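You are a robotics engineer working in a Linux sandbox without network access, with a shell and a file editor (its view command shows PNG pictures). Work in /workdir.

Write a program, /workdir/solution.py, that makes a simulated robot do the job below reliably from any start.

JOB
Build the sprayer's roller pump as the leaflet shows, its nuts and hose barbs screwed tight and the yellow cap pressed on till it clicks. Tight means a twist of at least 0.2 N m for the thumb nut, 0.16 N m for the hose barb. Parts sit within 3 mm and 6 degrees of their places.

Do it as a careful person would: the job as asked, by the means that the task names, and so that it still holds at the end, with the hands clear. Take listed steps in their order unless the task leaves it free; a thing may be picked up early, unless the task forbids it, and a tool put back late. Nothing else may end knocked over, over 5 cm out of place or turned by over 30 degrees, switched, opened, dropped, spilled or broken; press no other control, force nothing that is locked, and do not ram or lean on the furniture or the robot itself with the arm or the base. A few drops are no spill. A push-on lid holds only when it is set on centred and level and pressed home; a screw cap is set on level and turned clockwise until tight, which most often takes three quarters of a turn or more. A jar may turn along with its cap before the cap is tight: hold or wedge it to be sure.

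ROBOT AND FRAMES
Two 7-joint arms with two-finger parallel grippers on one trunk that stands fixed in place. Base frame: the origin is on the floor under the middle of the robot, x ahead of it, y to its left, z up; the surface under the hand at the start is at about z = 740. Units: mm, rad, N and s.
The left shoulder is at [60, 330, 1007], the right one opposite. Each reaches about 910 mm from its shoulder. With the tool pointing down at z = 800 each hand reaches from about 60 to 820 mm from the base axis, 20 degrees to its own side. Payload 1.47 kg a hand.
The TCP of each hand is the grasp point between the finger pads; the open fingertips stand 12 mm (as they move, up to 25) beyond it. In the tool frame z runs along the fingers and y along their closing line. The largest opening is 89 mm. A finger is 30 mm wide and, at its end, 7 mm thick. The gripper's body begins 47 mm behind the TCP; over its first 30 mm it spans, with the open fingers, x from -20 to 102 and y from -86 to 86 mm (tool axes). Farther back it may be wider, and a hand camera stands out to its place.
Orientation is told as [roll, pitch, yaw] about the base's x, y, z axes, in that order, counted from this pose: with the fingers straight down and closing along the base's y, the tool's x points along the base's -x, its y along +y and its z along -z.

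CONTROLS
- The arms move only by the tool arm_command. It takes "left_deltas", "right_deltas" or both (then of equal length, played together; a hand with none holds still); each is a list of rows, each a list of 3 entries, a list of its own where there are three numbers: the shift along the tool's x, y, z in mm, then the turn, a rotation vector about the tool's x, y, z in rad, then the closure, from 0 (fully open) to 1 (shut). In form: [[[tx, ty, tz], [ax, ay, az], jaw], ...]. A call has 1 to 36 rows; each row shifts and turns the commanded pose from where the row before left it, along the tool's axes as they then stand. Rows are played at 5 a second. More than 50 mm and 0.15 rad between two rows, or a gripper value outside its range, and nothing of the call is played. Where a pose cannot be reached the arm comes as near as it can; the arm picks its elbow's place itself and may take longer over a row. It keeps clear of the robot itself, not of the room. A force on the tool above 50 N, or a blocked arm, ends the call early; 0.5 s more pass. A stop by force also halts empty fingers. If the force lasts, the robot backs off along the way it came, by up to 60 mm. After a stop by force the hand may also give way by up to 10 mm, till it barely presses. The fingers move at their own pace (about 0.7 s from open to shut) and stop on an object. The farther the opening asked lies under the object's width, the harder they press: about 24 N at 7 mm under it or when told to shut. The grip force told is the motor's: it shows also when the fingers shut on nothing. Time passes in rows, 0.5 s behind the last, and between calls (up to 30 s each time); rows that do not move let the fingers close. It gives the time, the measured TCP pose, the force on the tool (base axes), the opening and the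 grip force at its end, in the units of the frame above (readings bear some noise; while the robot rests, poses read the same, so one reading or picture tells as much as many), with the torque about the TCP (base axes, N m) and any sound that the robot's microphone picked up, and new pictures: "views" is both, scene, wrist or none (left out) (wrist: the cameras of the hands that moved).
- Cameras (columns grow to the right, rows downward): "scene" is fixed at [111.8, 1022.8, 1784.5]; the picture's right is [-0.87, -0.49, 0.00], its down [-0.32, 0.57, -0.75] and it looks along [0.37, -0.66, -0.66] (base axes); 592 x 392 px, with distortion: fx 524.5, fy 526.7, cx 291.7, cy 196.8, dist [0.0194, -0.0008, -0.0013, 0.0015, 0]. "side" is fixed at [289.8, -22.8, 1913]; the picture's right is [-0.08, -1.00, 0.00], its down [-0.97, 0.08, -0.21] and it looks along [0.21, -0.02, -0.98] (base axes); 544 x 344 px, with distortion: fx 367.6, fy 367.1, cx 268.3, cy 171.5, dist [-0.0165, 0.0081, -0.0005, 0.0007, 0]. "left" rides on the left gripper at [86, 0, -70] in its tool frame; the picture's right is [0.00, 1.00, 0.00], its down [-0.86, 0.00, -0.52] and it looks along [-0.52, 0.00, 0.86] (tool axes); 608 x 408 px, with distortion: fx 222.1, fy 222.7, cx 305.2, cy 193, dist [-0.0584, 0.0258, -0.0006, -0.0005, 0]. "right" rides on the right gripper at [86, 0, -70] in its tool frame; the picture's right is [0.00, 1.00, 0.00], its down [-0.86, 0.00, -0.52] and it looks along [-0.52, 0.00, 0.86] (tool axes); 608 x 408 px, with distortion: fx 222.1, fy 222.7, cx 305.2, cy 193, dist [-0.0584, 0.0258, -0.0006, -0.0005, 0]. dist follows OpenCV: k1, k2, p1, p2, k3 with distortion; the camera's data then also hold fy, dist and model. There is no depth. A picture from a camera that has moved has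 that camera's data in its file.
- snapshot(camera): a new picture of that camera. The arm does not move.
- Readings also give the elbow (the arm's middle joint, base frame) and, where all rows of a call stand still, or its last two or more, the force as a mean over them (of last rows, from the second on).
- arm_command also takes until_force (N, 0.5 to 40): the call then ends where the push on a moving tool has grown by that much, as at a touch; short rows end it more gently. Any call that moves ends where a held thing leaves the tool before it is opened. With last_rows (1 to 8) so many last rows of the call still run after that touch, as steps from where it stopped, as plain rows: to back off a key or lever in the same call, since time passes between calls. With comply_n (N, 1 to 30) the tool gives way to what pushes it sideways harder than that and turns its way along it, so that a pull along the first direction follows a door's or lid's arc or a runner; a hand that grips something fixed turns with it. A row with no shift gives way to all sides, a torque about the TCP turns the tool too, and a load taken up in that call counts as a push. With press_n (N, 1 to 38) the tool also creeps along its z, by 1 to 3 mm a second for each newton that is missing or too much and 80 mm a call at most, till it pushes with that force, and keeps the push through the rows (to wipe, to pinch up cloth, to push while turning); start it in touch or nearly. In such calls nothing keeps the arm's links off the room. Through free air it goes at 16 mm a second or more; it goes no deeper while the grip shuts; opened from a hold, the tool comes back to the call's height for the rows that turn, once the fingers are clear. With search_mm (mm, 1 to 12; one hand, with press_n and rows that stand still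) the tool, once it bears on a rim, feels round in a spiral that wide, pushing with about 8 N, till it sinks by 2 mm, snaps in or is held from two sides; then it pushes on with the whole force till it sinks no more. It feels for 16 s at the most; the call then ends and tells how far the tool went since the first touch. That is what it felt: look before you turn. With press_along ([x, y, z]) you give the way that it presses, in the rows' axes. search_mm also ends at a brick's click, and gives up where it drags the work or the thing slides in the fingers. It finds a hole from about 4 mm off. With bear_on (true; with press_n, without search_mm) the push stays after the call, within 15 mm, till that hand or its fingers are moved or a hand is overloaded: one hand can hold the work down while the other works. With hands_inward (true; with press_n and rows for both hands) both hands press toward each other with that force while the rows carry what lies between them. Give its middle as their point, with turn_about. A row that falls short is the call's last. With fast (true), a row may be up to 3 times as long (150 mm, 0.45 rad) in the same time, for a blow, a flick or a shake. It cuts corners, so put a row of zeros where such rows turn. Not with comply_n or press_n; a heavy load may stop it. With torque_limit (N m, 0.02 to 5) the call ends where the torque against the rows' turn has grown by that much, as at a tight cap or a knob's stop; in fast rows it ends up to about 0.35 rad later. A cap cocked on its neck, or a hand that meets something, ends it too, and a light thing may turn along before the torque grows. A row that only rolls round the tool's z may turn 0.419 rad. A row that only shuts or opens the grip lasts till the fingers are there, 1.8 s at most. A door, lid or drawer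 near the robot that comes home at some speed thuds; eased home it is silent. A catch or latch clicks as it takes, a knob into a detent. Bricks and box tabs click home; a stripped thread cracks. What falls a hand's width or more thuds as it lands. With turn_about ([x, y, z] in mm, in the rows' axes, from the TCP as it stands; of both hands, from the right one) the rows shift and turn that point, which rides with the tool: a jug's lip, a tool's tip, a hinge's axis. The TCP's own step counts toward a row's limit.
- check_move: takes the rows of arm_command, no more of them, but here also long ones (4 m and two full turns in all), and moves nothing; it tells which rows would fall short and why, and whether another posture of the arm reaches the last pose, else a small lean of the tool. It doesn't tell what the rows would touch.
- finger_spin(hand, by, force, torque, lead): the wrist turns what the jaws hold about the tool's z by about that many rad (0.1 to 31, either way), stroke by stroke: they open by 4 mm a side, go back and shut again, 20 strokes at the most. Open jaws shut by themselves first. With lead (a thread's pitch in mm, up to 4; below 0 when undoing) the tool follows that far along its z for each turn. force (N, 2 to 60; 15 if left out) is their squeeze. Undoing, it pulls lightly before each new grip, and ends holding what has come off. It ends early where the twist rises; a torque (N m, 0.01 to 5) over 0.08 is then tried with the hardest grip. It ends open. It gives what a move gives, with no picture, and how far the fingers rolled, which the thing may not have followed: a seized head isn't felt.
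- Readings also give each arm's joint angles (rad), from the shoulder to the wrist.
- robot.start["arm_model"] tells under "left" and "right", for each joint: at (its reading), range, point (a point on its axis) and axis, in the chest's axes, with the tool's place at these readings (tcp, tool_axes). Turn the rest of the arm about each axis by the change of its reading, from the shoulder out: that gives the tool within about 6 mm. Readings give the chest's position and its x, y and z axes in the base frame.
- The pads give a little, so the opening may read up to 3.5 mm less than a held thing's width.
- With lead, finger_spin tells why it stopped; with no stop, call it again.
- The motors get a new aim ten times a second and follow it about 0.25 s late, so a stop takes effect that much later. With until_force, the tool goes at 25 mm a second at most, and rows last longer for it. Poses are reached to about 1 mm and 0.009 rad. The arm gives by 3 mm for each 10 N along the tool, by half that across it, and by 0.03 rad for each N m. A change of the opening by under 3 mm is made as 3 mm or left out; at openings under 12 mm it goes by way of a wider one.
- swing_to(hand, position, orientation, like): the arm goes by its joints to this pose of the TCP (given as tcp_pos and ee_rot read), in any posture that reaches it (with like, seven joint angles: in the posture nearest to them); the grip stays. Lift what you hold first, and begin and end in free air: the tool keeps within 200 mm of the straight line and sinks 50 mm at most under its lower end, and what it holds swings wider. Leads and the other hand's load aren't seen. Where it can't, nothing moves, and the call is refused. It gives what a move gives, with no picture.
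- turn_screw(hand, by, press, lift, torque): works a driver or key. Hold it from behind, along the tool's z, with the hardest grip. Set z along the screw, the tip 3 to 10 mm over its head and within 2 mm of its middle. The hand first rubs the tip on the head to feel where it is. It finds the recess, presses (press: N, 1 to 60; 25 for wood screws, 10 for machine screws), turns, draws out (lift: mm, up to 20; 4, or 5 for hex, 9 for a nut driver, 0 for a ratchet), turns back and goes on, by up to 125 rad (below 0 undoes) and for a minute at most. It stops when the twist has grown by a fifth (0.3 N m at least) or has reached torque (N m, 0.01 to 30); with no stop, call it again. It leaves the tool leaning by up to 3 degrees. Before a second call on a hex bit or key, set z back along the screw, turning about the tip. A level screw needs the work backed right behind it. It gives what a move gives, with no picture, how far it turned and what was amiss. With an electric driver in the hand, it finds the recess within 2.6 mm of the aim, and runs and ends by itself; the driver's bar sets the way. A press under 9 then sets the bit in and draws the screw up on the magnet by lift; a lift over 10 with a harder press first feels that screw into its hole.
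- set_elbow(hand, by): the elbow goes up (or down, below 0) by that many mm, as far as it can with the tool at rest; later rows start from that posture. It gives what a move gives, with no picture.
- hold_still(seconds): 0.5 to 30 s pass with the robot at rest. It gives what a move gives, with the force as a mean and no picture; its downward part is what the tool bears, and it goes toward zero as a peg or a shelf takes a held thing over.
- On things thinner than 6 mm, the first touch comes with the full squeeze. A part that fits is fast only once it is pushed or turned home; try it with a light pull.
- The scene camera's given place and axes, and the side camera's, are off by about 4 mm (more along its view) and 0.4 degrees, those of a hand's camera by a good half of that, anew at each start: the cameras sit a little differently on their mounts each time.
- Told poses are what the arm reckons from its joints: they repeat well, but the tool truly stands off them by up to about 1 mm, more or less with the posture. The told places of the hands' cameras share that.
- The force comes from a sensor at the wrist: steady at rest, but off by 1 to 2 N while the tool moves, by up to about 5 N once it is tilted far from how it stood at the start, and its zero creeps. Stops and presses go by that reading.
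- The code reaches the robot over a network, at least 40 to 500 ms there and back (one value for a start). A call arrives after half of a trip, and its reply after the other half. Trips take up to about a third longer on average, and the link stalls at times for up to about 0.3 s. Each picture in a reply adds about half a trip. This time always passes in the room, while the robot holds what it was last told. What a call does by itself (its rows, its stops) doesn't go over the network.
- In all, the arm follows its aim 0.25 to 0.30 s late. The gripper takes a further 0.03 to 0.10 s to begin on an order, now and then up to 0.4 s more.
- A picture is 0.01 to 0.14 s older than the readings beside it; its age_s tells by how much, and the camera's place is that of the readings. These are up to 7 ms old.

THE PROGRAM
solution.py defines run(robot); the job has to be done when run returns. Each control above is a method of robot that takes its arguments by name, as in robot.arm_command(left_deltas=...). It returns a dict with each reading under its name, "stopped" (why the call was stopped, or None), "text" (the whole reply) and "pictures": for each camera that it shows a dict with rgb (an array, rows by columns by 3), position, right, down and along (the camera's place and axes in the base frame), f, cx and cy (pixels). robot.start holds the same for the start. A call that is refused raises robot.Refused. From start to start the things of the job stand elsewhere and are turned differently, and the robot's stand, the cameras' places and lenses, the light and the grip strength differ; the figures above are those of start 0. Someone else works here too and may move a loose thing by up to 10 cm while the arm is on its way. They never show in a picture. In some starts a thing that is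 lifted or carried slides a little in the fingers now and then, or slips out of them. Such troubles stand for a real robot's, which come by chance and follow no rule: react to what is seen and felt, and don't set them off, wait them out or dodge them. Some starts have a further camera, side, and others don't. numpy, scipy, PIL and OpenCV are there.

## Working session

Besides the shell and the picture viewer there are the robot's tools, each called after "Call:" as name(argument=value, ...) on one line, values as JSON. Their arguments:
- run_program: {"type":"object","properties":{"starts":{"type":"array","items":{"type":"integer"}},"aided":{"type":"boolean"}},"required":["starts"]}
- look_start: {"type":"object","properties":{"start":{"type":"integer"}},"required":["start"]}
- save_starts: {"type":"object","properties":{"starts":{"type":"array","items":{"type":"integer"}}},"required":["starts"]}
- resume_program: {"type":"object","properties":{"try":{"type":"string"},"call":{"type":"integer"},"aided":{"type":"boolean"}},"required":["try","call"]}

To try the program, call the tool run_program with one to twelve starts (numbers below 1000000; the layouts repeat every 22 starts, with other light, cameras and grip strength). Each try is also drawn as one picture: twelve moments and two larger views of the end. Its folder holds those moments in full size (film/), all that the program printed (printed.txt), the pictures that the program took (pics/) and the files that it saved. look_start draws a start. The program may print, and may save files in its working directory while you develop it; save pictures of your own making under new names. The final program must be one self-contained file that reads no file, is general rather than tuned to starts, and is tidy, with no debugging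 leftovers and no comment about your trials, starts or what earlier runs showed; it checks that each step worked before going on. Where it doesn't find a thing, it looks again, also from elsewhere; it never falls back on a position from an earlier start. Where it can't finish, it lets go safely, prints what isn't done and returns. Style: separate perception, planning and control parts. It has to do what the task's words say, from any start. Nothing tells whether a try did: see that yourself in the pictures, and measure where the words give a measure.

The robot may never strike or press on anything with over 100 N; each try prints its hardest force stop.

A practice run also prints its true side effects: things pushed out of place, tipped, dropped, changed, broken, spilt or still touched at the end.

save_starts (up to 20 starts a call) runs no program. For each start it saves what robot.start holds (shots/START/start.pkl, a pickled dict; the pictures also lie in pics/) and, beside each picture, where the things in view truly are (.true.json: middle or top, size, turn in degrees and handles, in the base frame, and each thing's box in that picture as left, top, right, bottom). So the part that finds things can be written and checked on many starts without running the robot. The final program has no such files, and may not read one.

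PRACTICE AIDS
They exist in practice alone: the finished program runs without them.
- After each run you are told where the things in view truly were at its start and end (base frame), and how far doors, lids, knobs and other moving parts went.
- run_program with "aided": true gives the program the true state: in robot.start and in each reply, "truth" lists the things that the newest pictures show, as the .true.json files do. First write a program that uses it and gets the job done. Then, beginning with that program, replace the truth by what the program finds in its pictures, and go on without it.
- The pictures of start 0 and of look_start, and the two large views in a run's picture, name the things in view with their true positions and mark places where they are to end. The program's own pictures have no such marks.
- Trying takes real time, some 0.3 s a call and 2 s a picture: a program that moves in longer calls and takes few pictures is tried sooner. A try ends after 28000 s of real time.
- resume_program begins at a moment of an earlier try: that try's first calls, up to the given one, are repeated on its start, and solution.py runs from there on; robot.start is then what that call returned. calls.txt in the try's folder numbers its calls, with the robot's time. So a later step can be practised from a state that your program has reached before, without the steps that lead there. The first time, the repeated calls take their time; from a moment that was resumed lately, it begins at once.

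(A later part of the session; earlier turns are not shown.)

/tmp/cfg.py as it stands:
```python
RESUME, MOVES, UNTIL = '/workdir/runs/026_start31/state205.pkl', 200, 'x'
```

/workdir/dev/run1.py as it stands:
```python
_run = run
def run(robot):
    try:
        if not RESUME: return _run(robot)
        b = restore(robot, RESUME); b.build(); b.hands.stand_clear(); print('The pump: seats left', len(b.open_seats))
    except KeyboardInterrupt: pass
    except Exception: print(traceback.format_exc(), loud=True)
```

Call:
resume_program(try="026_start31", call=205, aided=true)

```text
start 31: the program ran to its end; ended at 2136 s after 1016 calls; force stops 0; side effects: none; picture: runs/027_start31/film.png
truly, at the start (base frame, mm): slotted rotor middle [674.0, 255.0, 795.0], turned 180.0 degrees; pump roller middle [478.0, -190.0, 762.0], turned -93.0 degrees; pump roller middle [481.0, 228.0, 762.0], turned 28.0 degrees; pump roller middle [759.0, 135.0, 762.0], turned -112.0 degrees; pump roller middle [668.0, -237.0, 762.0], turned 6.0 degrees; pump roller middle [541.0, -284.0, 762.0], turned 137.0 degrees; pump roller middle [766.0, -253.0, 762.0], turned -154.0 degrees; pump roller middle [612.0, -376.0, 762.0], turned -101.0 degrees; pump roller middle [751.0, 55.0, 762.0], turned 87.0 degrees; end plate middle [588.0, 565.0, 752.0], turned -36.0 degrees; shaft seal middle [431.0, 368.0, 744.0], turned 40.0 degrees; pump bearing middle [781.0, 387.0, 745.0], turned -39.0 degrees; thumb nut middle [672.0, -83.0, 751.0], turned 7.0 degrees; thumb nut middle [472.0, 21.0, 751.0], turned -168.0 degrees; thumb nut middle [383.0, 22.0, 751.0], turned -94.0 degrees; thumb nut middle [692.0, -35.0, 751.0], turned -162.0 degrees
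truly, at the end (base frame, mm): slotted rotor middle [600.0, 100.0, 808.0], turned 180.0 degrees; pump roller middle [623.0, 123.0, 792.0], turned -35.0 degrees; pump roller middle [624.0, 76.0, 792.0], turned -100.0 degrees; pump roller middle [567.0, 100.0, 792.0], turned 11.0 degrees; pump roller middle [600.0, 132.0, 792.0], turned -164.0 degrees; pump roller middle [576.0, 75.0, 792.0], turned -123.0 degrees; pump roller middle [577.0, 125.0, 792.0], turned -124.0 degrees; pump roller middle [600.0, 65.0, 792.0], turned 67.0 degrees; end plate middle [601.0, 100.0, 827.0], turned -90.0 degrees; shaft seal middle [601.0, 100.0, 827.0], turned -7.0 degrees; pump bearing middle [601.0, 100.0, 836.0], turned -87.0 degrees; thumb nut middle [641.0, 59.0, 834.0], turned -6.0 degrees; thumb nut middle [559.0, 59.0, 834.0], turned -140.0 degrees; thumb nut middle [559.0, 141.0, 834.0], turned 159.0 degrees; thumb nut middle [641.0, 141.0, 834.0], turned -137.0 degrees; hose barb middle [600.0, 200.0, 811.0], turned -137.0 degrees
572 Setback: the right arm did not get there: stopped in row 4 (right hand): the held thing left the tool; the commanded pose is now the measured one.
1221 The pump: seats left 0
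```

```bash
cd /workdir; grep "Setback\|# plan\|# radii\|# A \|Not done\|The pump" runs/027_start31/log.txt | cut -c1-150
```

```text
   # plan left rotor(673.7,254.4,740.3 y-0.2) lean 0 face -0 open 29/15 cost 0.6 -> 0
   # A 249 rotor(673.8,253.7,740.2 y-0.3) 0.78 moved [ 0.2  -0.76 -0.16]
   # plan left roller(480.1,227.6,739.5) lean 0 face -15 open 33/19 cost 1.4 -> 0
   # A 272 roller(479.6,227.2,739.6) 0.68 moved [-0.46 -0.36  0.06]
   # plan left roller(477.3,-189.8,739.8) lean 0 face -45 open 33/19 cost 1.7 -> 1
   # A 296 roller(476.5,-190.9,739.9) 0.70 moved [-0.8  -1.1   0.06]
   # plan right roller(540.9,-283.2,740.0) lean 0 face -0 open 33/19 cost 2.1 -> 2
   # A 320 roller(541.6,-283.2,740.1) 0.79 moved [ 0.74 -0.02  0.05]
   # plan right roller(611.7,-374.9,740.1) lean 0 face -0 open 33/19 cost 1.7 -> 3
   # A 344 roller(612.7,-375.1,740.2) 0.86 moved [ 1.02 -0.22  0.05]
   # plan right roller(667.3,-235.9,740.0) lean 0 face 15 open 33/19 cost 1.5 -> 4
   # A 368 roller(667.5,-235.8,740.0) 0.69 moved [0.17 0.09 0.05]
   # plan right roller(765.8,-252.5,740.1) lean 0 face -0 open 33/19 cost 1.8 -> 5
   # A 391 roller(766.2,-252.7,740.1) 0.65 moved [ 0.4  -0.18  0.  ]
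   # plan left roller(750.4,55.7,739.8) lean 12 face -45 open 33/19 cost 5.9 -> [664.79 320.01 794.55]
   # A 414 roller(750.6,53.3,739.8) 0.72 moved [ 0.17 -2.39  0.01]
   # plan left roller(670.2,320.0,740.0) lean 0 face -0 open 33/19 cost 1.6 -> 6
   # A 427 roller(670.4,319.0,740.1) 0.75 moved [ 0.14 -1.02  0.06]
   # plan right roller(519.1,-123.5,764.4 tilt 90) lean -25 face -17 open 33/19 cost 9.1 -> [ 431.02 -184.69  778.39]
   # A 451 roller(519.6,-124.4,765.0 tilt 92) 0.71 moved [0.86 0.41 0.07]
   # plan right roller(424.8,-205.7,740.0) lean 0 face 15 open 33/19 cost 1.7 -> 7
   # A 466 roller(425.0,-206.3,740.1) 0.77 moved [ 0.17 -0.64  0.07]
   # radii [33.1, 32.9, 32.1, 35.6, 33.7, 34.9, 34.8, 33.8] rotor(599.5,100.3,752.6 y0.4)
   # radii [32.9, 32.6, 32.6, 33.9, 34.0, 35.1, 35.0, 33.8] rotor(600.3,100.3,752.6 y-0.6)
   # plan left end plate(587.4,563.6,740.0 y-35.8) lean 0 face 30 open 61/47 cost 0.8 -> 0
   # A 514 end plate(587.9,563.3,740.1 y-35.8) 0.74 moved [ 0.5  -0.3   0.03]
   # plan right thumb nut(375.0,-108.7,762.7 tilt 180) lean -30 face 45 open 39/25 cost 6.9 -> [ 373.64 -175.    766.76]
   # A 537 thumb nut(375.2,-109.4,762.8 tilt 180) 0.96 moved [ 0.21 -0.72  0.1 ]
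   # plan right thumb nut(402.0,9.2,763.0 tilt 180) lean -30 face 60 open 39/25 cost 6.9 -> [320.01  24.3  766.76]
   # A 552 thumb nut(402.2,8.8,763.1 tilt 180) 0.96 moved [ 0.19 -0.38  0.14]
   # plan right thumb nut(727.9,-204.1,763.4 tilt 180) lean -30 face 105 open 39/25 cost 6.9 -> [ 674.99 -188.64  766.76]
   # A 567 thumb nut(728.3,-204.1,763.3 tilt 180) 0.96 moved [ 0.43  0.02 -0.03]
Setback: the right arm did not get there: stopped in row 4 (right hand): the held thing left the tool; the commanded pose is now the measured one.
   # plan left thumb nut(366.2,-170.8,752.4 tilt 89) lean -25 face 165 open 39/25 cost 7.1 -> [ 402.7  -192.21  765.63]
   # A 621 thumb nut(365.2,-171.7,752.5 tilt 90) 0.81 moved [-0.99 -0.82 -0.03] err [-0.88  0.34 -0.51] tilt 90 yaw 75.0
   # plan left thumb nut(390.1,-204.9,740.0) lean 0 face -60 open 39/25 cost 0.8 -> 0
   # A 636 thumb nut(389.3,-204.9,740.0) 0.73 moved [-0.8   0.03  0.02] err [-1.73  0.1   0.54] tilt 0 yaw -180.0
   # plan right thumb nut(729.4,-203.6,763.3 tilt 180) lean -30 face -90 open 39/25 cost 7.2 -> [ 670.   -255.7   766.75]
   # A 713 thumb nut(729.7,-204.0,763.3 tilt 180) 0.96 moved [ 0.23 -0.36  0.02] err [0.66 1.06 0.82] tilt 180 yaw 52.0
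   # plan left thumb nut(320.8,15.4,753.1 tilt 90) lean -25 face -91 open 39/25 cost 7.0 -> [319.58 -13.11 765.45]
   # A 729 thumb nut(319.8,14.9,753.1 tilt 90) 0.83 moved [-0.81 -0.53 -0.07] err [-0.3  -0.59  0.03] tilt 90 yaw 0.0
   # plan left thumb nut(320.0,5.1,740.0) lean 0 face -45 open 39/25 cost 0.7 -> 1
   # A 744 thumb nut(320.2,5.9,740.0) 0.77 moved [ 0.16  0.81 -0.02] err [-0.83 -0.07  0.49] tilt 0 yaw 134.0
   # plan left thumb nut(407.1,-64.6,753.1 tilt 90) lean -25 face -143 open 39/25 cost 7.2 -> [382.86 -81.71 765.35]
   # A 820 thumb nut(406.3,-66.1,753.1 tilt 91) 0.88 moved [-0.96 -1.24 -0.09] err [-1.05 -0.72 -0.03] tilt 90 yaw -54.0
   # plan left thumb nut(390.0,-64.8,740.0) lean 0 face -45 open 39/25 cost 0.8 -> 2
   # A 837 thumb nut(390.2,-63.7,740.0) 0.71 moved [ 0.18  1.1  -0.04] err [-1.74  0.28  0.49] tilt 0 yaw -158.0
   # plan right thumb nut(670.0,-263.3,752.7 tilt 90) lean -25 face -90 open 39/25 cost 7.3 -> [ 665.32 -257.52  765.49]
   # A 912 thumb nut(671.6,-264.8,752.8 tilt 90) 0.88 moved [ 1.61 -1.46  0.04] err [-0.39  0.74 -0.26] tilt 90 yaw 0.0
   # plan right thumb nut(670.0,-274.9,740.0) lean 0 face -0 open 39/25 cost 1.0 -> 3
   # A 927 thumb nut(670.1,-275.6,740.0) 0.80 moved [ 0.11 -0.64 -0.  ] err [0.09 0.44 0.5 ] tilt 0 yaw -30.0
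   # plan left seal(542.4,281.8,764.3) lean 0 face -0 open 49/35 cost 2.9 -> 0
   # A 991 seal(542.7,280.7,764.5) 0.88 moved [ 0.26 -1.07  0.2 ] err [-0.34 -1.31  0.5 ] tilt 0 yaw 6.0
   # plan left bearing(689.2,463.5,739.7) lean 0 face 15 open 49/35 cost 1.4 -> 0
   # A 1014 bearing(689.7,462.6,739.4) 0.83 moved [ 0.46 -0.94 -0.23] err [-0.34 -1.43 -0.05] tilt 0 yaw -54.0
   # plan right hose barb(428.5,32.8,757.1 tilt 98) lean -34 face 125 open 33/19 cost 6.5 -> [406.14  61.53 787.78]
   # A 1037 hose barb(427.8,32.5,757.1 tilt 98) 0.65 moved [-0.14  0.01 -0.1 ]
   # plan right hose barb(389.1,75.7,740.0 y20.5) lean 0 face 45 open 33/19 cost 0.9 -> 1
   # A 1052 hose barb(387.4,75.5,740.0 y21.4) 0.66 moved [-1.67 -0.22 -0.06]
   # plan left hose barb(458.6,352.4,756.7 tilt 98) lean -34 face -73 open 26/19 cost 8.3 -> [439.36 335.15 787.87]
   # A 1105 hose barb(458.4,352.5,756.8 tilt 98) 0.60 moved [-0.03  0.07 -0.04]
   # plan left hose barb(424.0,319.1,740.0 y-13.4) lean 0 face -0 open 33/19 cost 0.9 -> 0
   # A 1120 hose barb(421.8,316.4,740.0 y-15.5) 0.70 moved [-2.25 -2.69 -0.07]
   # plan left cap(337.3,408.7,761.8 tilt 180) lean -30 face 15 open 38/24 cost 6.8 -> [319.99 229.93 766.78]
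   # A 1169 cap(337.4,407.8,761.8 tilt 180) 0.73 moved [ 0.11 -0.95 -0.05]
   # plan left cap(320.0,239.3,752.1 tilt 90) lean -25 face 90 open 38/24 cost 7.1 -> [320.05 161.44 765.42]
   # A 1184 cap(316.4,232.4,752.3 tilt 90) 0.89 moved [-3.59 -6.93  0.06]
   # plan left cap(320.0,179.9,740.0) lean 0 face -30 open 38/24 cost 1.0 -> 0
   # A 1199 cap(320.3,180.1,740.0) 0.96 moved [ 0.26  0.26 -0.06]
The pump: seats left 0
```

```bash
cd /workdir && for d in runs/025_* runs/026_* runs/027_*; do echo $d $(ls -l --time-style=+%H:%M $d/shot*.pkl | awk '{print $6}' | sort | sed -n '1p;$p'); done; sed -n '/^56[5-9] \|^57[0-4] /p' runs/027_start31/log.txt | cut -c1-200; du -sh runs; df -h /workdir | tail -1; grep -o "cpu[0-9.]*" runs/027_start31/log.txt | cut -c4- | awk '{s+=$1} END {print s}'
```

```text
runs/025_start23 06:17 06:42
runs/025_start24 06:17 06:45
runs/025_start25 06:18 06:46
runs/025_start26 06:17 06:51
runs/025_start27 06:18 06:45
runs/025_start28 06:17 06:54
runs/026_start29 07:00 07:06
runs/026_start30 07:00 07:00
runs/026_start31 07:00 07:06
runs/026_start32 07:00 07:07
runs/026_start34 07:00 07:06
runs/027_start31 07:59 08:30
565 r arm_c 5  t930 [ 727.1 -200.8  831.1] F [0.6 0.2 0.4] w 37.2 g 0.0 tw -0.02  
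566 r arm_c 1  t931 [ 727.2 -200.6  832.2] F [0.7 0.1 0.4] w 40.0 g 0.1 tw -0.02  
568 r arm_c 3  t932 [ 727.1 -200.6  800.3] F [0.5 0.3 0.4] w 40.0 g 0.1 tw -0.02  
569 r arm_c 7 {'until_force': 4.0} t934 [ 727.  -200.4  770.8] F [0.7 0.2 0.5] w 40.0 g 0.0 tw -0.03  
570 r arm_c 1  t936 [ 727.  -200.3  770.9] F [0.5 0.2 0.7] w 25.6 g 16.7 tw -0.02  
571 r arm_c 4  t937 [ 726.9 -200.4  801.6] F [ 0.7  0.2 -0.2] w 25.6 g 17.0 tw -0.02  
572 r arm_c 5  t939 [ 726.3 -200.3  868.1] F [ 0.7 -0.1  0.4] w 17.2 g 0.0 tw -0.01 {'stopped': 'stopped in row 4 (right hand): the held thing left the tool'} 
573 r arm_c 1  t940 [ 726.6 -200.4  867.7] F [0.7 0.3 0.3] w 32.0 g 0.1 tw -0.02  
574 r arm_c 8  t942 [ 726.6 -200.4  922.9] F [0.7 0.3 0.3] w 32.0 g 0.1 tw -0.03  
2.8G	runs
/dev/vda        252G  4.3G   77G   6% /
41.2
```

```bash
cd /workdir; ls; ls runs | tail -20; wc -l src/*; cat dev/mk.sh dev/build.sh dev/sum.sh
```

```text
dev
pics
runs
shots
solution.py
src
start0
truths.txt
018_start22
018_start33
019_start33
020_start33
021_start33
022_start33
023_start33
024_start33
025_start23
025_start24
025_start25
025_start26
025_start27
025_start28
026_start29
026_start30
026_start31
026_start32
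026_start34
027_start31
    16 src/00_head.py
   270 src/10_geom.py
   138 src/12_parts.py
   118 src/14_kinds.py
   402 src/20_view.py
    84 src/25_world.py
   463 src/30_plan.py
   178 src/40_control.py
   144 src/45_hands.py
   295 src/50_job.py
  2108 total
#!/bin/bash
# usage: mk.sh RESUME MOVES UNTIL [runfile]
cd /workdir; r=None; [ "$1" != "-" ] && r="'/workdir/runs/$1.pkl'"
echo "RESUME, MOVES, UNTIL = $r, $2, '$3'" > /tmp/cfg.py
dev/build.sh dev/hook.py /tmp/cfg.py ${4:-dev/run1.py}
#!/bin/bash
# usage: build.sh [extra dev files...]
cd /workdir; cat src/*.py "$@" > solution.py; python -m py_compile solution.py && rm -rf __pycache__; wc -l solution.py
#!/bin/bash
# usage: sum.sh NNN
cd /workdir
for r in runs/$1_start*; do echo "== $r"; grep -n -E "Setback|Stopped|Not done|The pump|Traceback|Error|TRUE NEW|radii|stopped in.*force on the tool (is|was)|REFUSED" $r/log.txt | sed 's/  */ /g' | cut -c1-${2:-170}; done
```

```bash
cd /workdir; cat src/00_head* src/10_geom* src/12_parts* src/14_kinds*
```

```text
"""Builds the roller pump of the leaflet with a two-armed robot.

The file has four parts: geometry (poses and the shapes of the parts), perception, planning and control.
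The job itself, step by step as in the leaflet, stands at the end.
Lengths are in mm, angles in rad, forces in N; poses are 4x4 matrices in the base frame.
"""
import functools
import itertools
from dataclasses import dataclass, replace

import cv2
import numpy as np
from scipy import ndimage
from scipy.linalg import block_diag
from scipy.spatial.transform import Rotation

# ======================================================================================================================
# Geometry
# ======================================================================================================================

X, Y, Z = np.eye(3)
TABLE = 740.0
SKIN = 0.25
TOOL_DOWN = np.diag([-1.0, 1.0, -1.0])


def norm(v):
    return np.sqrt(np.square(v).sum(axis=-1))


def unit(v):
    v = np.asarray(v, float)
    return v / np.maximum(norm(v), 1e-9)[..., None]


def wrap(angle, period=2 * np.pi):
    return (angle + period / 2) % period - period / 2


def turn(vector):
    return cv2.Rodrigues(np.asarray(vector, float))[0]


def turn_of(rotation):
    return Rotation.from_matrix(rotation).as_rotvec()


def turn_onto(a, b):
    """The shortest rotation that takes the direction a to b."""
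    axis = np.cross(a, b)
    if norm(axis) < 1e-9:
        axis = np.cross(a, X if abs(a[0]) < 0.9 else Y)
    return turn(unit(axis) * np.arctan2(norm(np.cross(a, b)), np.dot(a, b)))


def heading(angle):
    return np.array([np.cos(angle), np.sin(angle), 0.0])


def azimuth(v):
    return float(np.arctan2(v[1], v[0]))


def frame(position=(0, 0, 0), rotation=None):
    pose = np.eye(4)
    pose[:3, 3] = position
    if rotation is not None:
        pose[:3, :3] = rotation
    return pose


def inverse(pose):
    return frame(-pose[:3, :3].T @ pose[:3, 3], pose[:3, :3].T)


def apply(pose, points):
    return np.asarray(points) @ pose[:3, :3].T + pose[:3, 3]


def shifted(pose, shift):
    return frame(shift) @ pose


def turned(pose, vector, about=None):
    """The pose turned by a rotation vector of the base frame, about its own origin or a given point."""
    about = pose[:3, 3] if about is None else np.asarray(about)
    return frame(about, turn(vector)) @ frame(-about) @ pose


def offset(start, end):
    """The shift and the turn, in base axes, that take one pose to another."""
    return end[:3, 3] - start[:3, 3], turn_of(end[:3, :3] @ start[:3, :3].T)


def tilt_of(pose):
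    return float(np.arccos(np.clip(pose[2, 2], -1, 1)))


def ring(radius, z, count, centre=(0, 0), phase=0.0):
    angles = phase + np.arange(count) * 2 * np.pi / count
    return np.column_stack([centre[0] + radius * np.cos(angles), centre[1] + radius * np.sin(angles),
                            np.full(count, float(z))])


def circle_edge(radius, z, centre=(0, 0)):
    """Points and tangents along a circle."""
    count = int(np.clip(10 * radius ** 0.5, 12, 80))
    return ring(radius, z, count, centre), ring(1, 0, count, phase=np.pi / 2)


def line_edge(a, b):
    """Points and tangents along a straight edge, without its ends."""
    count = int(np.clip(1.6 * norm(b - a) ** 0.5, 2, 20))
    share = (np.arange(count) + 1) / (count + 1)
    return a + np.outer(share, b - a), np.tile(unit(b - a), (count, 1))


def extruded(flat, z, z0, z1):
    """Signed distance to a solid between two heights, from the signed distance to its ground plan."""
    along = np.maximum(z0 - z, z - z1)
    return np.minimum(np.maximum(flat, along), 0) + np.hypot(np.maximum(flat, 0), np.maximum(along, 0))


def between_planes(starts, ways, normals, offsets):
    """The stretch of each ray that lies within a set of planes, apart from its very start."""
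    rates = ways @ normals.T
    rates[rates == 0] = 1e-9
    lengths = (offsets - SKIN - starts @ normals.T) / rates
    return np.where(rates < 0, lengths, 1.5).max(axis=1), np.where(rates > 0, lengths, 1e6).min(axis=1)


def within_circle(starts, ways, centre, radius):
    """The stretch of each ray that lies over a circle of the ground plan; empty if it passes by."""
    starts, ways = starts[:, :2] - centre, ways[:, :2]
    speed = np.sum(ways ** 2, axis=1) + 1e-12
    nearest = -np.sum(starts * ways, axis=1) / speed
    half = np.sqrt(np.maximum(nearest ** 2 - (np.sum(starts ** 2, axis=1) - radius ** 2) / speed, 0))
    return nearest - half, nearest + half


class Tube:
    """A cylinder along z, with a bore that may lie off its axis."""

    def __init__(self, radius, z0, z1, bore=0.0, centre=(0, 0), bore_centre=None, chamfer=0.0, plain=False):
        self.radius, self.z0, self.z1, self.bore, self.chamfer, self.plain = radius, z0, z1, bore, chamfer, plain
        self.centre = np.array(centre, float)
        self.bore_centre = self.centre if bore_centre is None else np.array(bore_centre, float)

    def distance(self, p):
        flat = np.hypot(p[..., 0] - self.centre[0], p[..., 1] - self.centre[1]) - self.radius
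        if self.bore:
            inner = np.hypot(p[..., 0] - self.bore_centre[0], p[..., 1] - self.bore_centre[1])
            flat = np.maximum(flat, self.bore - inner)
        return extruded(flat, p[..., 2], self.z0, self.z1)

    def stretch(self, starts, ways):
        enter, leave = between_planes(starts, ways, np.array([Z, -Z]), np.array([self.z1, -self.z0]))
        near, far = within_circle(starts, ways, self.centre, self.radius - SKIN)
        return np.maximum(np.maximum(enter, near), 1.5), np.minimum(leave, far)

    def blocks(self, starts, ways):
        enter, leave = self.stretch(starts, ways)
        near, far = within_circle(starts, ways, self.bore_centre, self.bore + SKIN) if self.bore else (1e6, 1e6)
        return (enter < leave) & ((enter < near) | (leave > far))

    def corners(self):
        return np.vstack([ring(self.radius, z, 16, self.centre) for z in (self.z0, self.z1)])

    def edges(self, eye):
        found = []
        if self.plain:
            return found
        for z, inward in ((self.z0, 1), (self.z1, -1)):
            points, tangents = circle_edge(self.radius, z, self.centre)
            if self.chamfer:
                outward = np.cross(tangents, Z)
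                end_seen = (eye[2] - z) * inward < 0
                side_seen = np.sum((eye - points) * outward, axis=1) > 0
                sharp = np.where(side_seen, 0.5 if end_seen else 0.6, 0.6)[:, None]
                points = points + self.chamfer * (inward * (1 - sharp) * Z - sharp * outward)
            found.append((points, tangents))
            if self.bore:
                found.append(circle_edge(self.bore, z, self.bore_centre))
        away = eye[:2] - self.centre
        spread = np.arccos(min(1.0, self.radius / max(norm(away), 1e-6)))
        for side in (-1, 1):
            foot = np.append(self.centre, 0) + self.radius * heading(azimuth(away) + side * spread)
            found.append(line_edge(foot + self.z0 * Z, foot + self.z1 * Z))
        return found


class Prism:
    """A convex ground plan (counter-clockwise), drawn out along z."""

    def __init__(self, plan, z0, z1):
        self.plan, self.z0, self.z1 = np.array(plan, float)[:, :2], z0, z1
        sides = unit(np.roll(self.plan, -1, axis=0) - self.plan)
        self.normals = np.column_stack([sides[:, 1], -sides[:, 0]])
        self.offsets = np.sum(self.normals * self.plan, axis=1)

    def distance(self, p):
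        return extruded((p[..., :2] @ self.normals.T - self.offsets).max(-1), p[..., 2], self.z0, self.z1)

    def blocks(self, starts, ways):
        normals = np.vstack([np.pad(self.normals, ((0, 0), (0, 1))), Z, -Z])
        enter, leave = between_planes(starts, ways, normals, np.append(self.offsets, [self.z1, -self.z0]))
        return enter < leave

    def corners(self):
        return np.vstack([np.column_stack([self.plan, np.full(len(self.plan), z)]) for z in (self.z0, self.z1)])

    def edges(self, eye):
        low, high = np.split(self.corners(), 2)
        found = [line_edge(a, b) for a, b in zip(low, high)]
        return found + [line_edge(a, b) for rim in (low, high) for a, b in zip(rim, np.roll(rim, -1, axis=0))]


def box(x0, x1, y0, y1, z0, z1):
    return Prism([(x0, y0), (x1, y0), (x1, y1), (x0, y1)], z0, z1)


class SlottedDrum(Tube):
    """The rotor's body: a cylinder with round-bottomed slots, the first of them along x."""

    def __init__(self, radius, z0, z1, slots, pitch_radius, half_width):
        super().__init__(radius, z0, z1)
        self.slots, self.pitch_radius, self.half_width = slots, pitch_radius, half_width

    def distance(self, p):
        r = np.hypot(p[..., 0], p[..., 1])
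        angle = wrap(np.arctan2(p[..., 1], p[..., 0]), 2 * np.pi / self.slots)
        slot = np.hypot(np.minimum(r * np.cos(angle) - self.pitch_radius, 0), r * np.sin(angle))
        return extruded(np.maximum(r - self.radius, self.half_width - slot), p[..., 2], self.z0, self.z1)

    def blocks(self, starts, ways):
        enter, leave = self.stretch(starts, ways)
        hit = enter < leave
        lengths = np.linspace(enter[hit], leave[hit], 14, axis=1)[:, 1:-1, None]
        hit[hit] = (self.distance(starts[hit, None] + ways[hit, None] * lengths) < -SKIN).any(axis=1)
        return hit

    def edges(self, eye):
        mouth = np.sqrt(self.radius ** 2 - self.half_width ** 2)
        arc = ring(1, 0, 16)[4:13]
        one = []
        for z in (self.z0, self.z1):
            one.append((arc * self.half_width + [self.pitch_radius, 0, z], np.cross(Z, arc)))
            tooth = heading(np.pi / self.slots)
            one.append((np.array([tooth * self.radius + z * Z]), np.array([np.cross(Z, tooth)])))
        for y in (-self.half_width, self.half_width):
            one.append(line_edge(np.array([mouth, y, self.z0]), np.array([mouth, y, self.z1])))
            one.append(line_edge(np.array([self.pitch_radius, y, self.z1]), np.array([mouth, y, self.z1])))
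        points, tangents = (np.vstack(part) for part in zip(*one))
        turns = [turn(Z * 2 * np.pi * k / self.slots) for k in range(self.slots)]
        return [(points @ r.T, tangents @ r.T) for r in turns]


class Shape:
    """A rigid thing in its own frame: solids, holes drilled into them from above, and circles that show as edges."""

    def __init__(self, solids, marks=(), holes=()):
        self.solids, self.holes = solids, holes
        self.marks = list(marks) + [circle_edge(hole.radius, hole.z1, hole.centre) for hole in holes]
        self.corners = np.vstack([solid.corners() for solid in solids])
        self.middle = (self.corners.min(0) + self.corners.max(0)) / 2
        self.reach = float(norm(self.corners - self.middle).max())

    def distance(self, points):
        distance = np.min([solid.distance(points) for solid in self.solids], axis=0)
        for hole in self.holes:
            inner = np.minimum(hole.radius - norm(points[..., :2] - hole.centre), points[..., 2] - hole.z0)
            distance = np.maximum(distance, inner)
        return distance

    def edges(self, eye):
        parts = [edge for solid in self.solids for edge in solid.edges(eye)] + self.marks
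        return tuple(np.vstack(part) for part in zip(*parts))

    def hides(self, points, eye):
        """Which points (in the shape's frame) lie behind or in this shape, seen from the eye."""
        ways = unit(eye - points)
        ahead = np.maximum(np.sum((self.middle - points) * ways, axis=1), 0)
        near = norm(points + ways * ahead[:, None] - self.middle) < self.reach
        if near.any():
            near[near] = np.any([solid.blocks(points[near], ways[near]) for solid in self.solids], axis=0)
        return near
# The pump body stands on the table; x points away from the side that bears the lettering.
BASE_TOP, FLOOR, FACE, STUD_TOP, PORT_TOP = 8.0, 30.6, 75.5, 98.4, 56.1
BORE_RADIUS, BORE_CENTRE = 44.6, (-2.0, 0.0)
STUDS = ring(58.0, 0, 4, phase=np.pi / 4)
PORTS = np.array([[0, 100.0, 0], [0, -100.0, 0]])
SLOTS, SLOT_RADIUS = 8, 32.8
STUB, PLATE_THICKNESS, POCKET_FLOOR, BOSS_TOP = 18.0, 8.0, 7.6, 24.0
THREAD_LENGTH = 11.5

BODY = Shape(
    [box(-78.3, 78.3, -133.3, 133.3, 0, BASE_TOP),
     Tube(67.6, BASE_TOP, FACE, BORE_RADIUS, bore_centre=BORE_CENTRE),
     Tube(60, BASE_TOP, FLOOR, 7.7, plain=True)]
    + [Tube(3.8, FACE, STUD_TOP, centre=stud[:2]) for stud in STUDS]
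    + [Tube(18.5, BASE_TOP, PORT_TOP, 10.3, centre=port[:2]) for port in PORTS]
    + [Tube(14, BASE_TOP, 42, centre=port[:2] * share, plain=True) for port in PORTS for share in (0.75, 1)]
    + [Tube(7, BASE_TOP, 13, centre=(x, y), plain=True) for x in (-66, 66) for y in (-121, 121)],
    [circle_edge(7.7, FLOOR), circle_edge(48.8, FACE), circle_edge(51.2, FACE)])
RACK = Shape([box(-47.5, 47.5, -89.5, 89.5, 0, 15)],
             holes=[Tube(10.1, 4, 15, centre=(25 * i, 22 * j)) for i in (-1, 1) for j in (-3, -1, 1, 3)])
BLOCK = Shape([box(-42.5, 42.5, -42.5, 42.5, 0, 24.3)], holes=[Tube(8.3, 2, 24.3)])

# The leaflet is a tent. Its shape is drawn out along its foot edge; LEAFLET_STANDING sets it on that edge.
LEAFLET_WIDTH = 431.0
LEAFLET = Shape([Prism([(0, 0), (197, 0), (98.5, 292)], -LEAFLET_WIDTH / 2, LEAFLET_WIDTH / 2)])
LEAFLET_STANDING = frame(rotation=turn(X * np.pi / 2))


def fingertip(width):
    """How far the fingertips stand beyond the TCP: they swing on parallel links."""
    return np.sqrt(54.7 ** 2 - (width / 2 - 9.4) ** 2) - 29.6


# The gripper's solids are drawn out along the tool's x; GRIPPER_IN_TOOL takes them to the tool frame.
GRIPPER_IN_TOOL = frame(rotation=np.column_stack([Y, Z, X]))
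CAMERA_IN_TOOL = np.array([86.0, 0.0, -70.0])


@functools.lru_cache(maxsize=None)
def gripper(width):
    """The gripper at an opening in whole mm. The first four solids are the fingers."""
    half, tip = width / 2, fingertip(width)
    pads = [box(*sorted(side * (half + y) for y in (0, thick)), tip - back, tip - front, -15.3, 15.3)
            for thick, front, back in ((7, 0, 12), (13.5, 12, 50)) for side in (-1, 1)]
    link = np.array([(half + 14, tip - 42), (half + 3, tip - 50), (45, -92), (66 + half / 2, tip - 80)])
    links = [Prism(link, -12, 12), Prism(link[::-1] * [-1, 1], -12, 12)]
    body = [box(-55, 55, -85, -47, -24, 30), box(-52, 52, -150, -85, -37, 38), box(-19, 19, -123, -84, -59, -37)]
    camera = [box(-15, 15, -102, -63, 78, 113), box(-8, 8, -130, -85, 38, 78)]
    return Shape(pads + links + body + camera)


@functools.lru_cache(maxsize=None)
def gripper_skin(width):
    """Points on the fingers, and on the rest of the gripper, in the tool frame."""
    skins = []
    for index, solid in enumerate(gripper(width).solids):
        c = solid.corners()
        spacing = 5 if index < 4 else 9
        counts = [int(np.ceil(norm(c[k] - c[0]) / spacing)) + 1 for k in (1, 3, 4)]
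        grid = np.stack(np.meshgrid(*[np.linspace(0, 1, n) for n in counts]), -1).reshape(-1, 3)
        u, v, w = grid[((grid == 0) | (grid == 1)).any(axis=1)].T[..., None]
        flat = (1 - v) * ((1 - u) * c[0] + u * c[1]) + v * ((1 - u) * c[3] + u * c[2])
        skins.append(apply(GRIPPER_IN_TOOL, flat + w * (c[4] - c[0])))
    return np.vstack(skins[:4]), np.vstack(skins[4:])


class Kinematics:
    """An arm's joints. Postures are sought with the elbow straight up, the third joint at zero."""

    FREE = [0, 1, 3, 4, 5, 6]
    LEAST_BEND = 0.6

    def __init__(self, model, chest):
        self.home = np.array(model['at'])
        self.limits = np.array(model['range'])
        self.points = apply(chest, model['point'])
        self.axes = unit(model['axis']) @ chest[:3, :3].T
        self.tool = chest @ frame(model['tcp'], Rotation.from_matrix(np.transpose(model['tool_axes'])).as_matrix())
        self.shoulder = self.points[0]

    def forward(self, angles):
        """Tool poses, joint points and joint axes for rows of joint angles."""
        count = len(angles)
        chain = np.tile(np.eye(4), (count, 1, 1))
        points, axes = np.zeros((count, 7, 3)), np.zeros((count, 7, 3))
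        for i, (point, axis) in enumerate(zip(self.points, self.axes)):
            points[:, i] = chain[:, :3, :3] @ point + chain[:, :3, 3]
            axes[:, i] = chain[:, :3, :3] @ axis
            link = np.tile(np.eye(4), (count, 1, 1))
            link[:, :3, :3] = Rotation.from_rotvec(np.outer(angles[:, i] - self.home[i], axis)).as_matrix()
            link[:, :3, 3] = point - link[:, :3, :3] @ point
            chain = chain @ link
        return chain @ self.tool, points, axes

    def solve(self, poses):
        """Joint angles for tool poses, and which of them are well within the arm's reach."""
        poses = np.asarray(poses).reshape(-1, 4, 4)
        out = poses[:, :3, 3] - 200 * poses[:, :3, 2] - self.shoulder
        bearing = np.arctan2(out[:, 1], out[:, 0])
        angles = np.tile([0, 0.3, 0, 1.8, 0, 1.0, 0], (len(poses), 1))
        angles[:, 0] = bearing * np.sign(self.axes[0, 2])
        tools, _, axes = self.forward(angles)
        across = np.cross(tools[:, :3, 1], poses[:, :3, 1])
        angles[:, 6] = np.arctan2(np.sum(across * axes[:, 6], 1), np.sum(tools[:, :3, 1] * poses[:, :3, 1], 1))
        for _ in range(25):
            tools, points, axes = self.forward(angles)
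            spin = Rotation.from_matrix(poses[:, :3, :3] @ tools[:, :3, :3].transpose(0, 2, 1)).as_rotvec()
            error = np.hstack([(poses[:, :3, 3] - tools[:, :3, 3]) / 300, spin])
            if norm(error).max() < 1e-3:
                break
            lever = np.cross(axes, tools[:, None, :3, 3] - points) / 300
            effect = np.concatenate([lever, axes], axis=2)[:, self.FREE]
            step = np.linalg.solve(effect @ effect.transpose(0, 2, 1) + 5e-4 * np.eye(6), effect @ error[..., None])
            angles[:, self.FREE] += step[..., 0] / np.maximum(1, abs(step).max(axis=1) / 0.4)
        angles[:, 6] = wrap(angles[:, 6])
        within = ((angles > self.limits[:, 0] + 0.15) & (angles < self.limits[:, 1] - 0.15)).all(axis=1)
        return angles, within & (norm(error) < 4e-3) & (angles[:, 3] > self.LEAST_BEND) & (angles[:, 5] > -0.4)

    def reaches(self, pose):
        return bool(self.solve(pose)[1].all())

    def within_reach(self, pose):
        """The pose, moved toward or away from the shoulder as far as it takes for the arm to reach it."""
        inward = unit((self.shoulder - pose[:3, 3]) * [1, 1, 0])
        steps = sorted(range(-100, 400, 10), key=abs)
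        poses = [pose] if self.reaches(pose) else [shifted(pose, step * inward) for step in steps]
        return poses[int(self.solve(poses)[1].argmax())]

    def balls(self, angles):
        """Centres of balls, 50 mm in radius, that cover wrist and forearm."""
        tools, points, axes = self.forward(np.atleast_2d(angles))
        elbow, wrist = points[:, 3], points[:, 5]
        neck = [tools[:, :3, 3] - back * tools[:, :3, 2] for back in (175, 210, 245)]
        forearm = [wrist + share * (elbow - wrist) + side * 45 * axes[:, 5]
                   for share in (0, 0.2, 0.4, 0.7) for side in (-1, 1)]
        return np.stack(neck + forearm + [(neck[2] + wrist) / 2], axis=1)




class Kind:
    """A kind of thing: its shape and colour, and the tilts at which it can rest on a level top.

    period is the turn about its axis after which it looks the same, 0 for a round thing.
    levels are the heights at which other things can rest on it.
    spots are (colour, points, weight): the points show in that colour, or do not if the weight is below 0.
    bores are the radii of the holes in its bottom and top, 0 for a closed end, where these tell it from a like thing.
    """

    def __init__(self, name, count, shape, colour, tilts=(0,), period=0.0, levels=(), two_ended=False, bores=()):
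        self.name, self.count, self.shape, self.colour = name, count, shape, colour
        self.tilts, self.period, self.levels, self.two_ended = np.radians(tilts), period, levels, two_ended
        self.height, self.bores = float(shape.corners[:, 2].max()), bores
        self.spots = self.skin_spots()
        self.skin = np.vstack([np.linspace(*np.split(solid.corners(), 2), 9).reshape(-1, 3) for solid in shape.solids])

    def rests(self):
        """Lists of rotations in which the thing can rest: one for each tilt and, if it leans, each quarter circle."""
        step = min(0.3, 9 / self.shape.reach)
        spins = np.linspace(0, self.period, int(np.ceil(self.period / step)) or 1, endpoint=False)
        for tilt in self.tilts:
            if tilt % np.pi == 0:
                yield [turn(Z * spin) @ turn(Y * tilt) for spin in spins]
                continue
            for yaws in np.split(np.arange(24) * np.pi / 12, 4)[2 * self.two_ended:]:
                yield [turn(Z * yaw) @ turn(Y * tilt) @ turn(Z * spin)
                       for yaw in yaws for spin in (spins if self.shape.reach > 50 else [0])]

    def skin_spots(self):
        """The thing's colour is to show just under its skin, and not a little way outside it."""
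        depth = float(np.clip(self.shape.reach / 20, 1.5, 3))
        low, high = self.shape.corners.min(0) - 4 * depth, self.shape.corners.max(0) + 4 * depth
        points = np.random.default_rng(0).uniform(low, high, (6000, 3))
        distance = self.shape.distance(points) / depth
        count = int(np.clip(2.5 * self.shape.reach, 50, 150))
        return [(self.colour, points[(distance < -0.7) & (distance > -2)][:count], 1.5),
                (self.colour, points[(distance > 1.5) & (distance < 3) & (points[:, 2] > 0)][:count], -0.6)]


PUMP = Kind('pump body', 1, BODY, 'red', period=np.pi, levels=(BASE_TOP,))
PUMP.spots = [('red', np.vstack([ring(14.5, PORT_TOP, 8, port) for port in PORTS]), 0.5),
              ('pale', ring(59, FACE, 24), 0.5),
              ('table', box(-72, 72, -127, 127, 0, 4).corners(), -0.3),
              ('table', box(-84, 84, -139, 139, 0, 4).corners(), 0.3)]
ROLLER_RACK = Kind('rack', 1, RACK, 'wood', period=np.pi, levels=(4.0, 15.0))
ROTOR_BLOCK = Kind('block', 1, BLOCK, 'wood', period=np.pi / 2, levels=(6.3, 24.3))
ROTOR = Kind('rotor', 1, Shape([SlottedDrum(41.5, STUB, 61.6, SLOTS, SLOT_RADIUS, 10.0), Tube(7.5, 0, 111, chamfer=1.5)]),
             'brown', tilts=(0, 25, 90), period=2 * np.pi / SLOTS)
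ROLLER = Kind('roller', SLOTS, Shape([Tube(9.5, 0, 44, chamfer=1.2)]), 'pale', tilts=(0, 90), two_ended=True)
PLATE = Kind('end plate', 1,
             Shape([Tube(67.5, 0, PLATE_THICKNESS, 17.7), Tube(23.6, PLATE_THICKNESS - 1, BOSS_TOP, 17.7),
                    Tube(20, 0, POCKET_FLOOR, 8.0, plain=True)],
                   [circle_edge(8.0, POCKET_FLOOR)] + [circle_edge(4.6, PLATE_THICKNESS, stud) for stud in STUDS]),
             'pale', period=np.pi / 2)
NUT = Kind('thumb nut', len(STUDS), Shape([Tube(7.8, 0, 11.5, 4.0), Tube(12.7, 11, 23, 4.0)]), 'yellow',
           tilts=(0, 66, 90, 180), bores=(4.0, 4.0))
SEAL = Kind('seal', 1, Shape([Tube(17.3, 0, 8, 7.6, chamfer=0.8)]), 'dark', two_ended=True)
BEARING = Kind('bearing', 1,
               Shape([Tube(17.5, 0, 11, 7.6)], [circle_edge(r, z) for r in (10.6, 14.7) for z in (0, 11)]),
               'shiny', two_ended=True)
BARB = Kind('hose barb', len(PORTS),
            Shape([Tube(9.2, 0, 12), Prism(ring(15.4, 0, 6, phase=np.pi / 6), 11.4, 24.6), Tube(9.4, 24, 52)],
                  [circle_edge(6.3, z) for z in (0, 52)]),
            'dark', tilts=(0, 97.4), period=np.pi / 3)
CAP = Kind('cap', 1, Shape([Tube(12.2, 0, 21.5, chamfer=1.2)], [circle_edge(7.8, 0)]), 'yellow',
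           tilts=(0, 90, 180), bores=(7.8, 0.0))
ROTOR.spots[0] = ('brown', np.vstack([ring(r, z, SLOTS, phase=np.pi / SLOTS) for r in (18, 28, 38) for z in (22, 58)]), 1.0)
ROTOR.spots.append(('grey', np.vstack([ring(3, z, 3) for z in (85, 97, 108)]), 1.0))
PLATE.spots.append(('pale', STUDS + 0.7 * PLATE_THICKNESS * Z, -0.4))
TENT = Kind('leaflet', 1, LEAFLET, 'pale')
PARTS = (ROTOR, PLATE, ROLLER, NUT, CAP, BEARING, BARB, SEAL)

# Parts that sink in are known by a circle of some colour and radius on their end face.
END_FACES = {ROLLER: ('pale', 3.5), SEAL: ('dark', 12.5), BEARING: ('orange', 12.6)}


class Thing:
    """A thing of some kind at a pose."""

    def __init__(self, kind, pose):
        self.kind, self.pose = kind, pose

    @property
    def middle(self):
        return apply(self.pose, self.kind.shape.middle)

    @property
    def axis(self):
        return self.pose[:3, 2]

    @property
    def corners(self):
        return apply(self.pose, self.kind.shape.corners)

    def rest_at(self, pose):
        """Takes a pose, lowered onto the table; of two like ends, the lower one counts as the base."""
        if self.kind.two_ended and pose[2, 2] < 0:
            pose = pose @ frame(self.kind.height * Z, turn(X * np.pi))
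        self.pose = shifted(pose, (TABLE - apply(pose, self.kind.shape.corners)[:, 2].min()) * Z)

    def other_rests(self):
        """The thing in the same place, tipped into the other ways in which it might rest."""
        across = unit(np.cross(Z, self.axis)) if abs(self.axis[2]) < 0.99 else X
        tilts = [tilt * side for tilt in self.kind.tilts for side in (1, -1)[:1 + (0 < tilt < np.pi)]]
        for tilt in tilts:
            if abs(tilt - tilt_of(self.pose)) > 0.2 and (np.sin(tilt) ** 2 > 0.5) == (abs(self.axis[2]) < 0.7):
                other = Thing(self.kind, turned(self.pose, across * (tilt - tilt_of(self.pose)), self.middle))
                other.pose = shifted(other.pose, (self.corners[:, 2].min() - other.corners[:, 2].min()) * Z)
                yield other

    def distance(self, points):
        return self.kind.shape.distance(apply(inverse(self.pose), points))

    def hides(self, points, eye):
        back = inverse(self.pose)
        return self.kind.shape.hides(apply(back, points), apply(back, eye))
```

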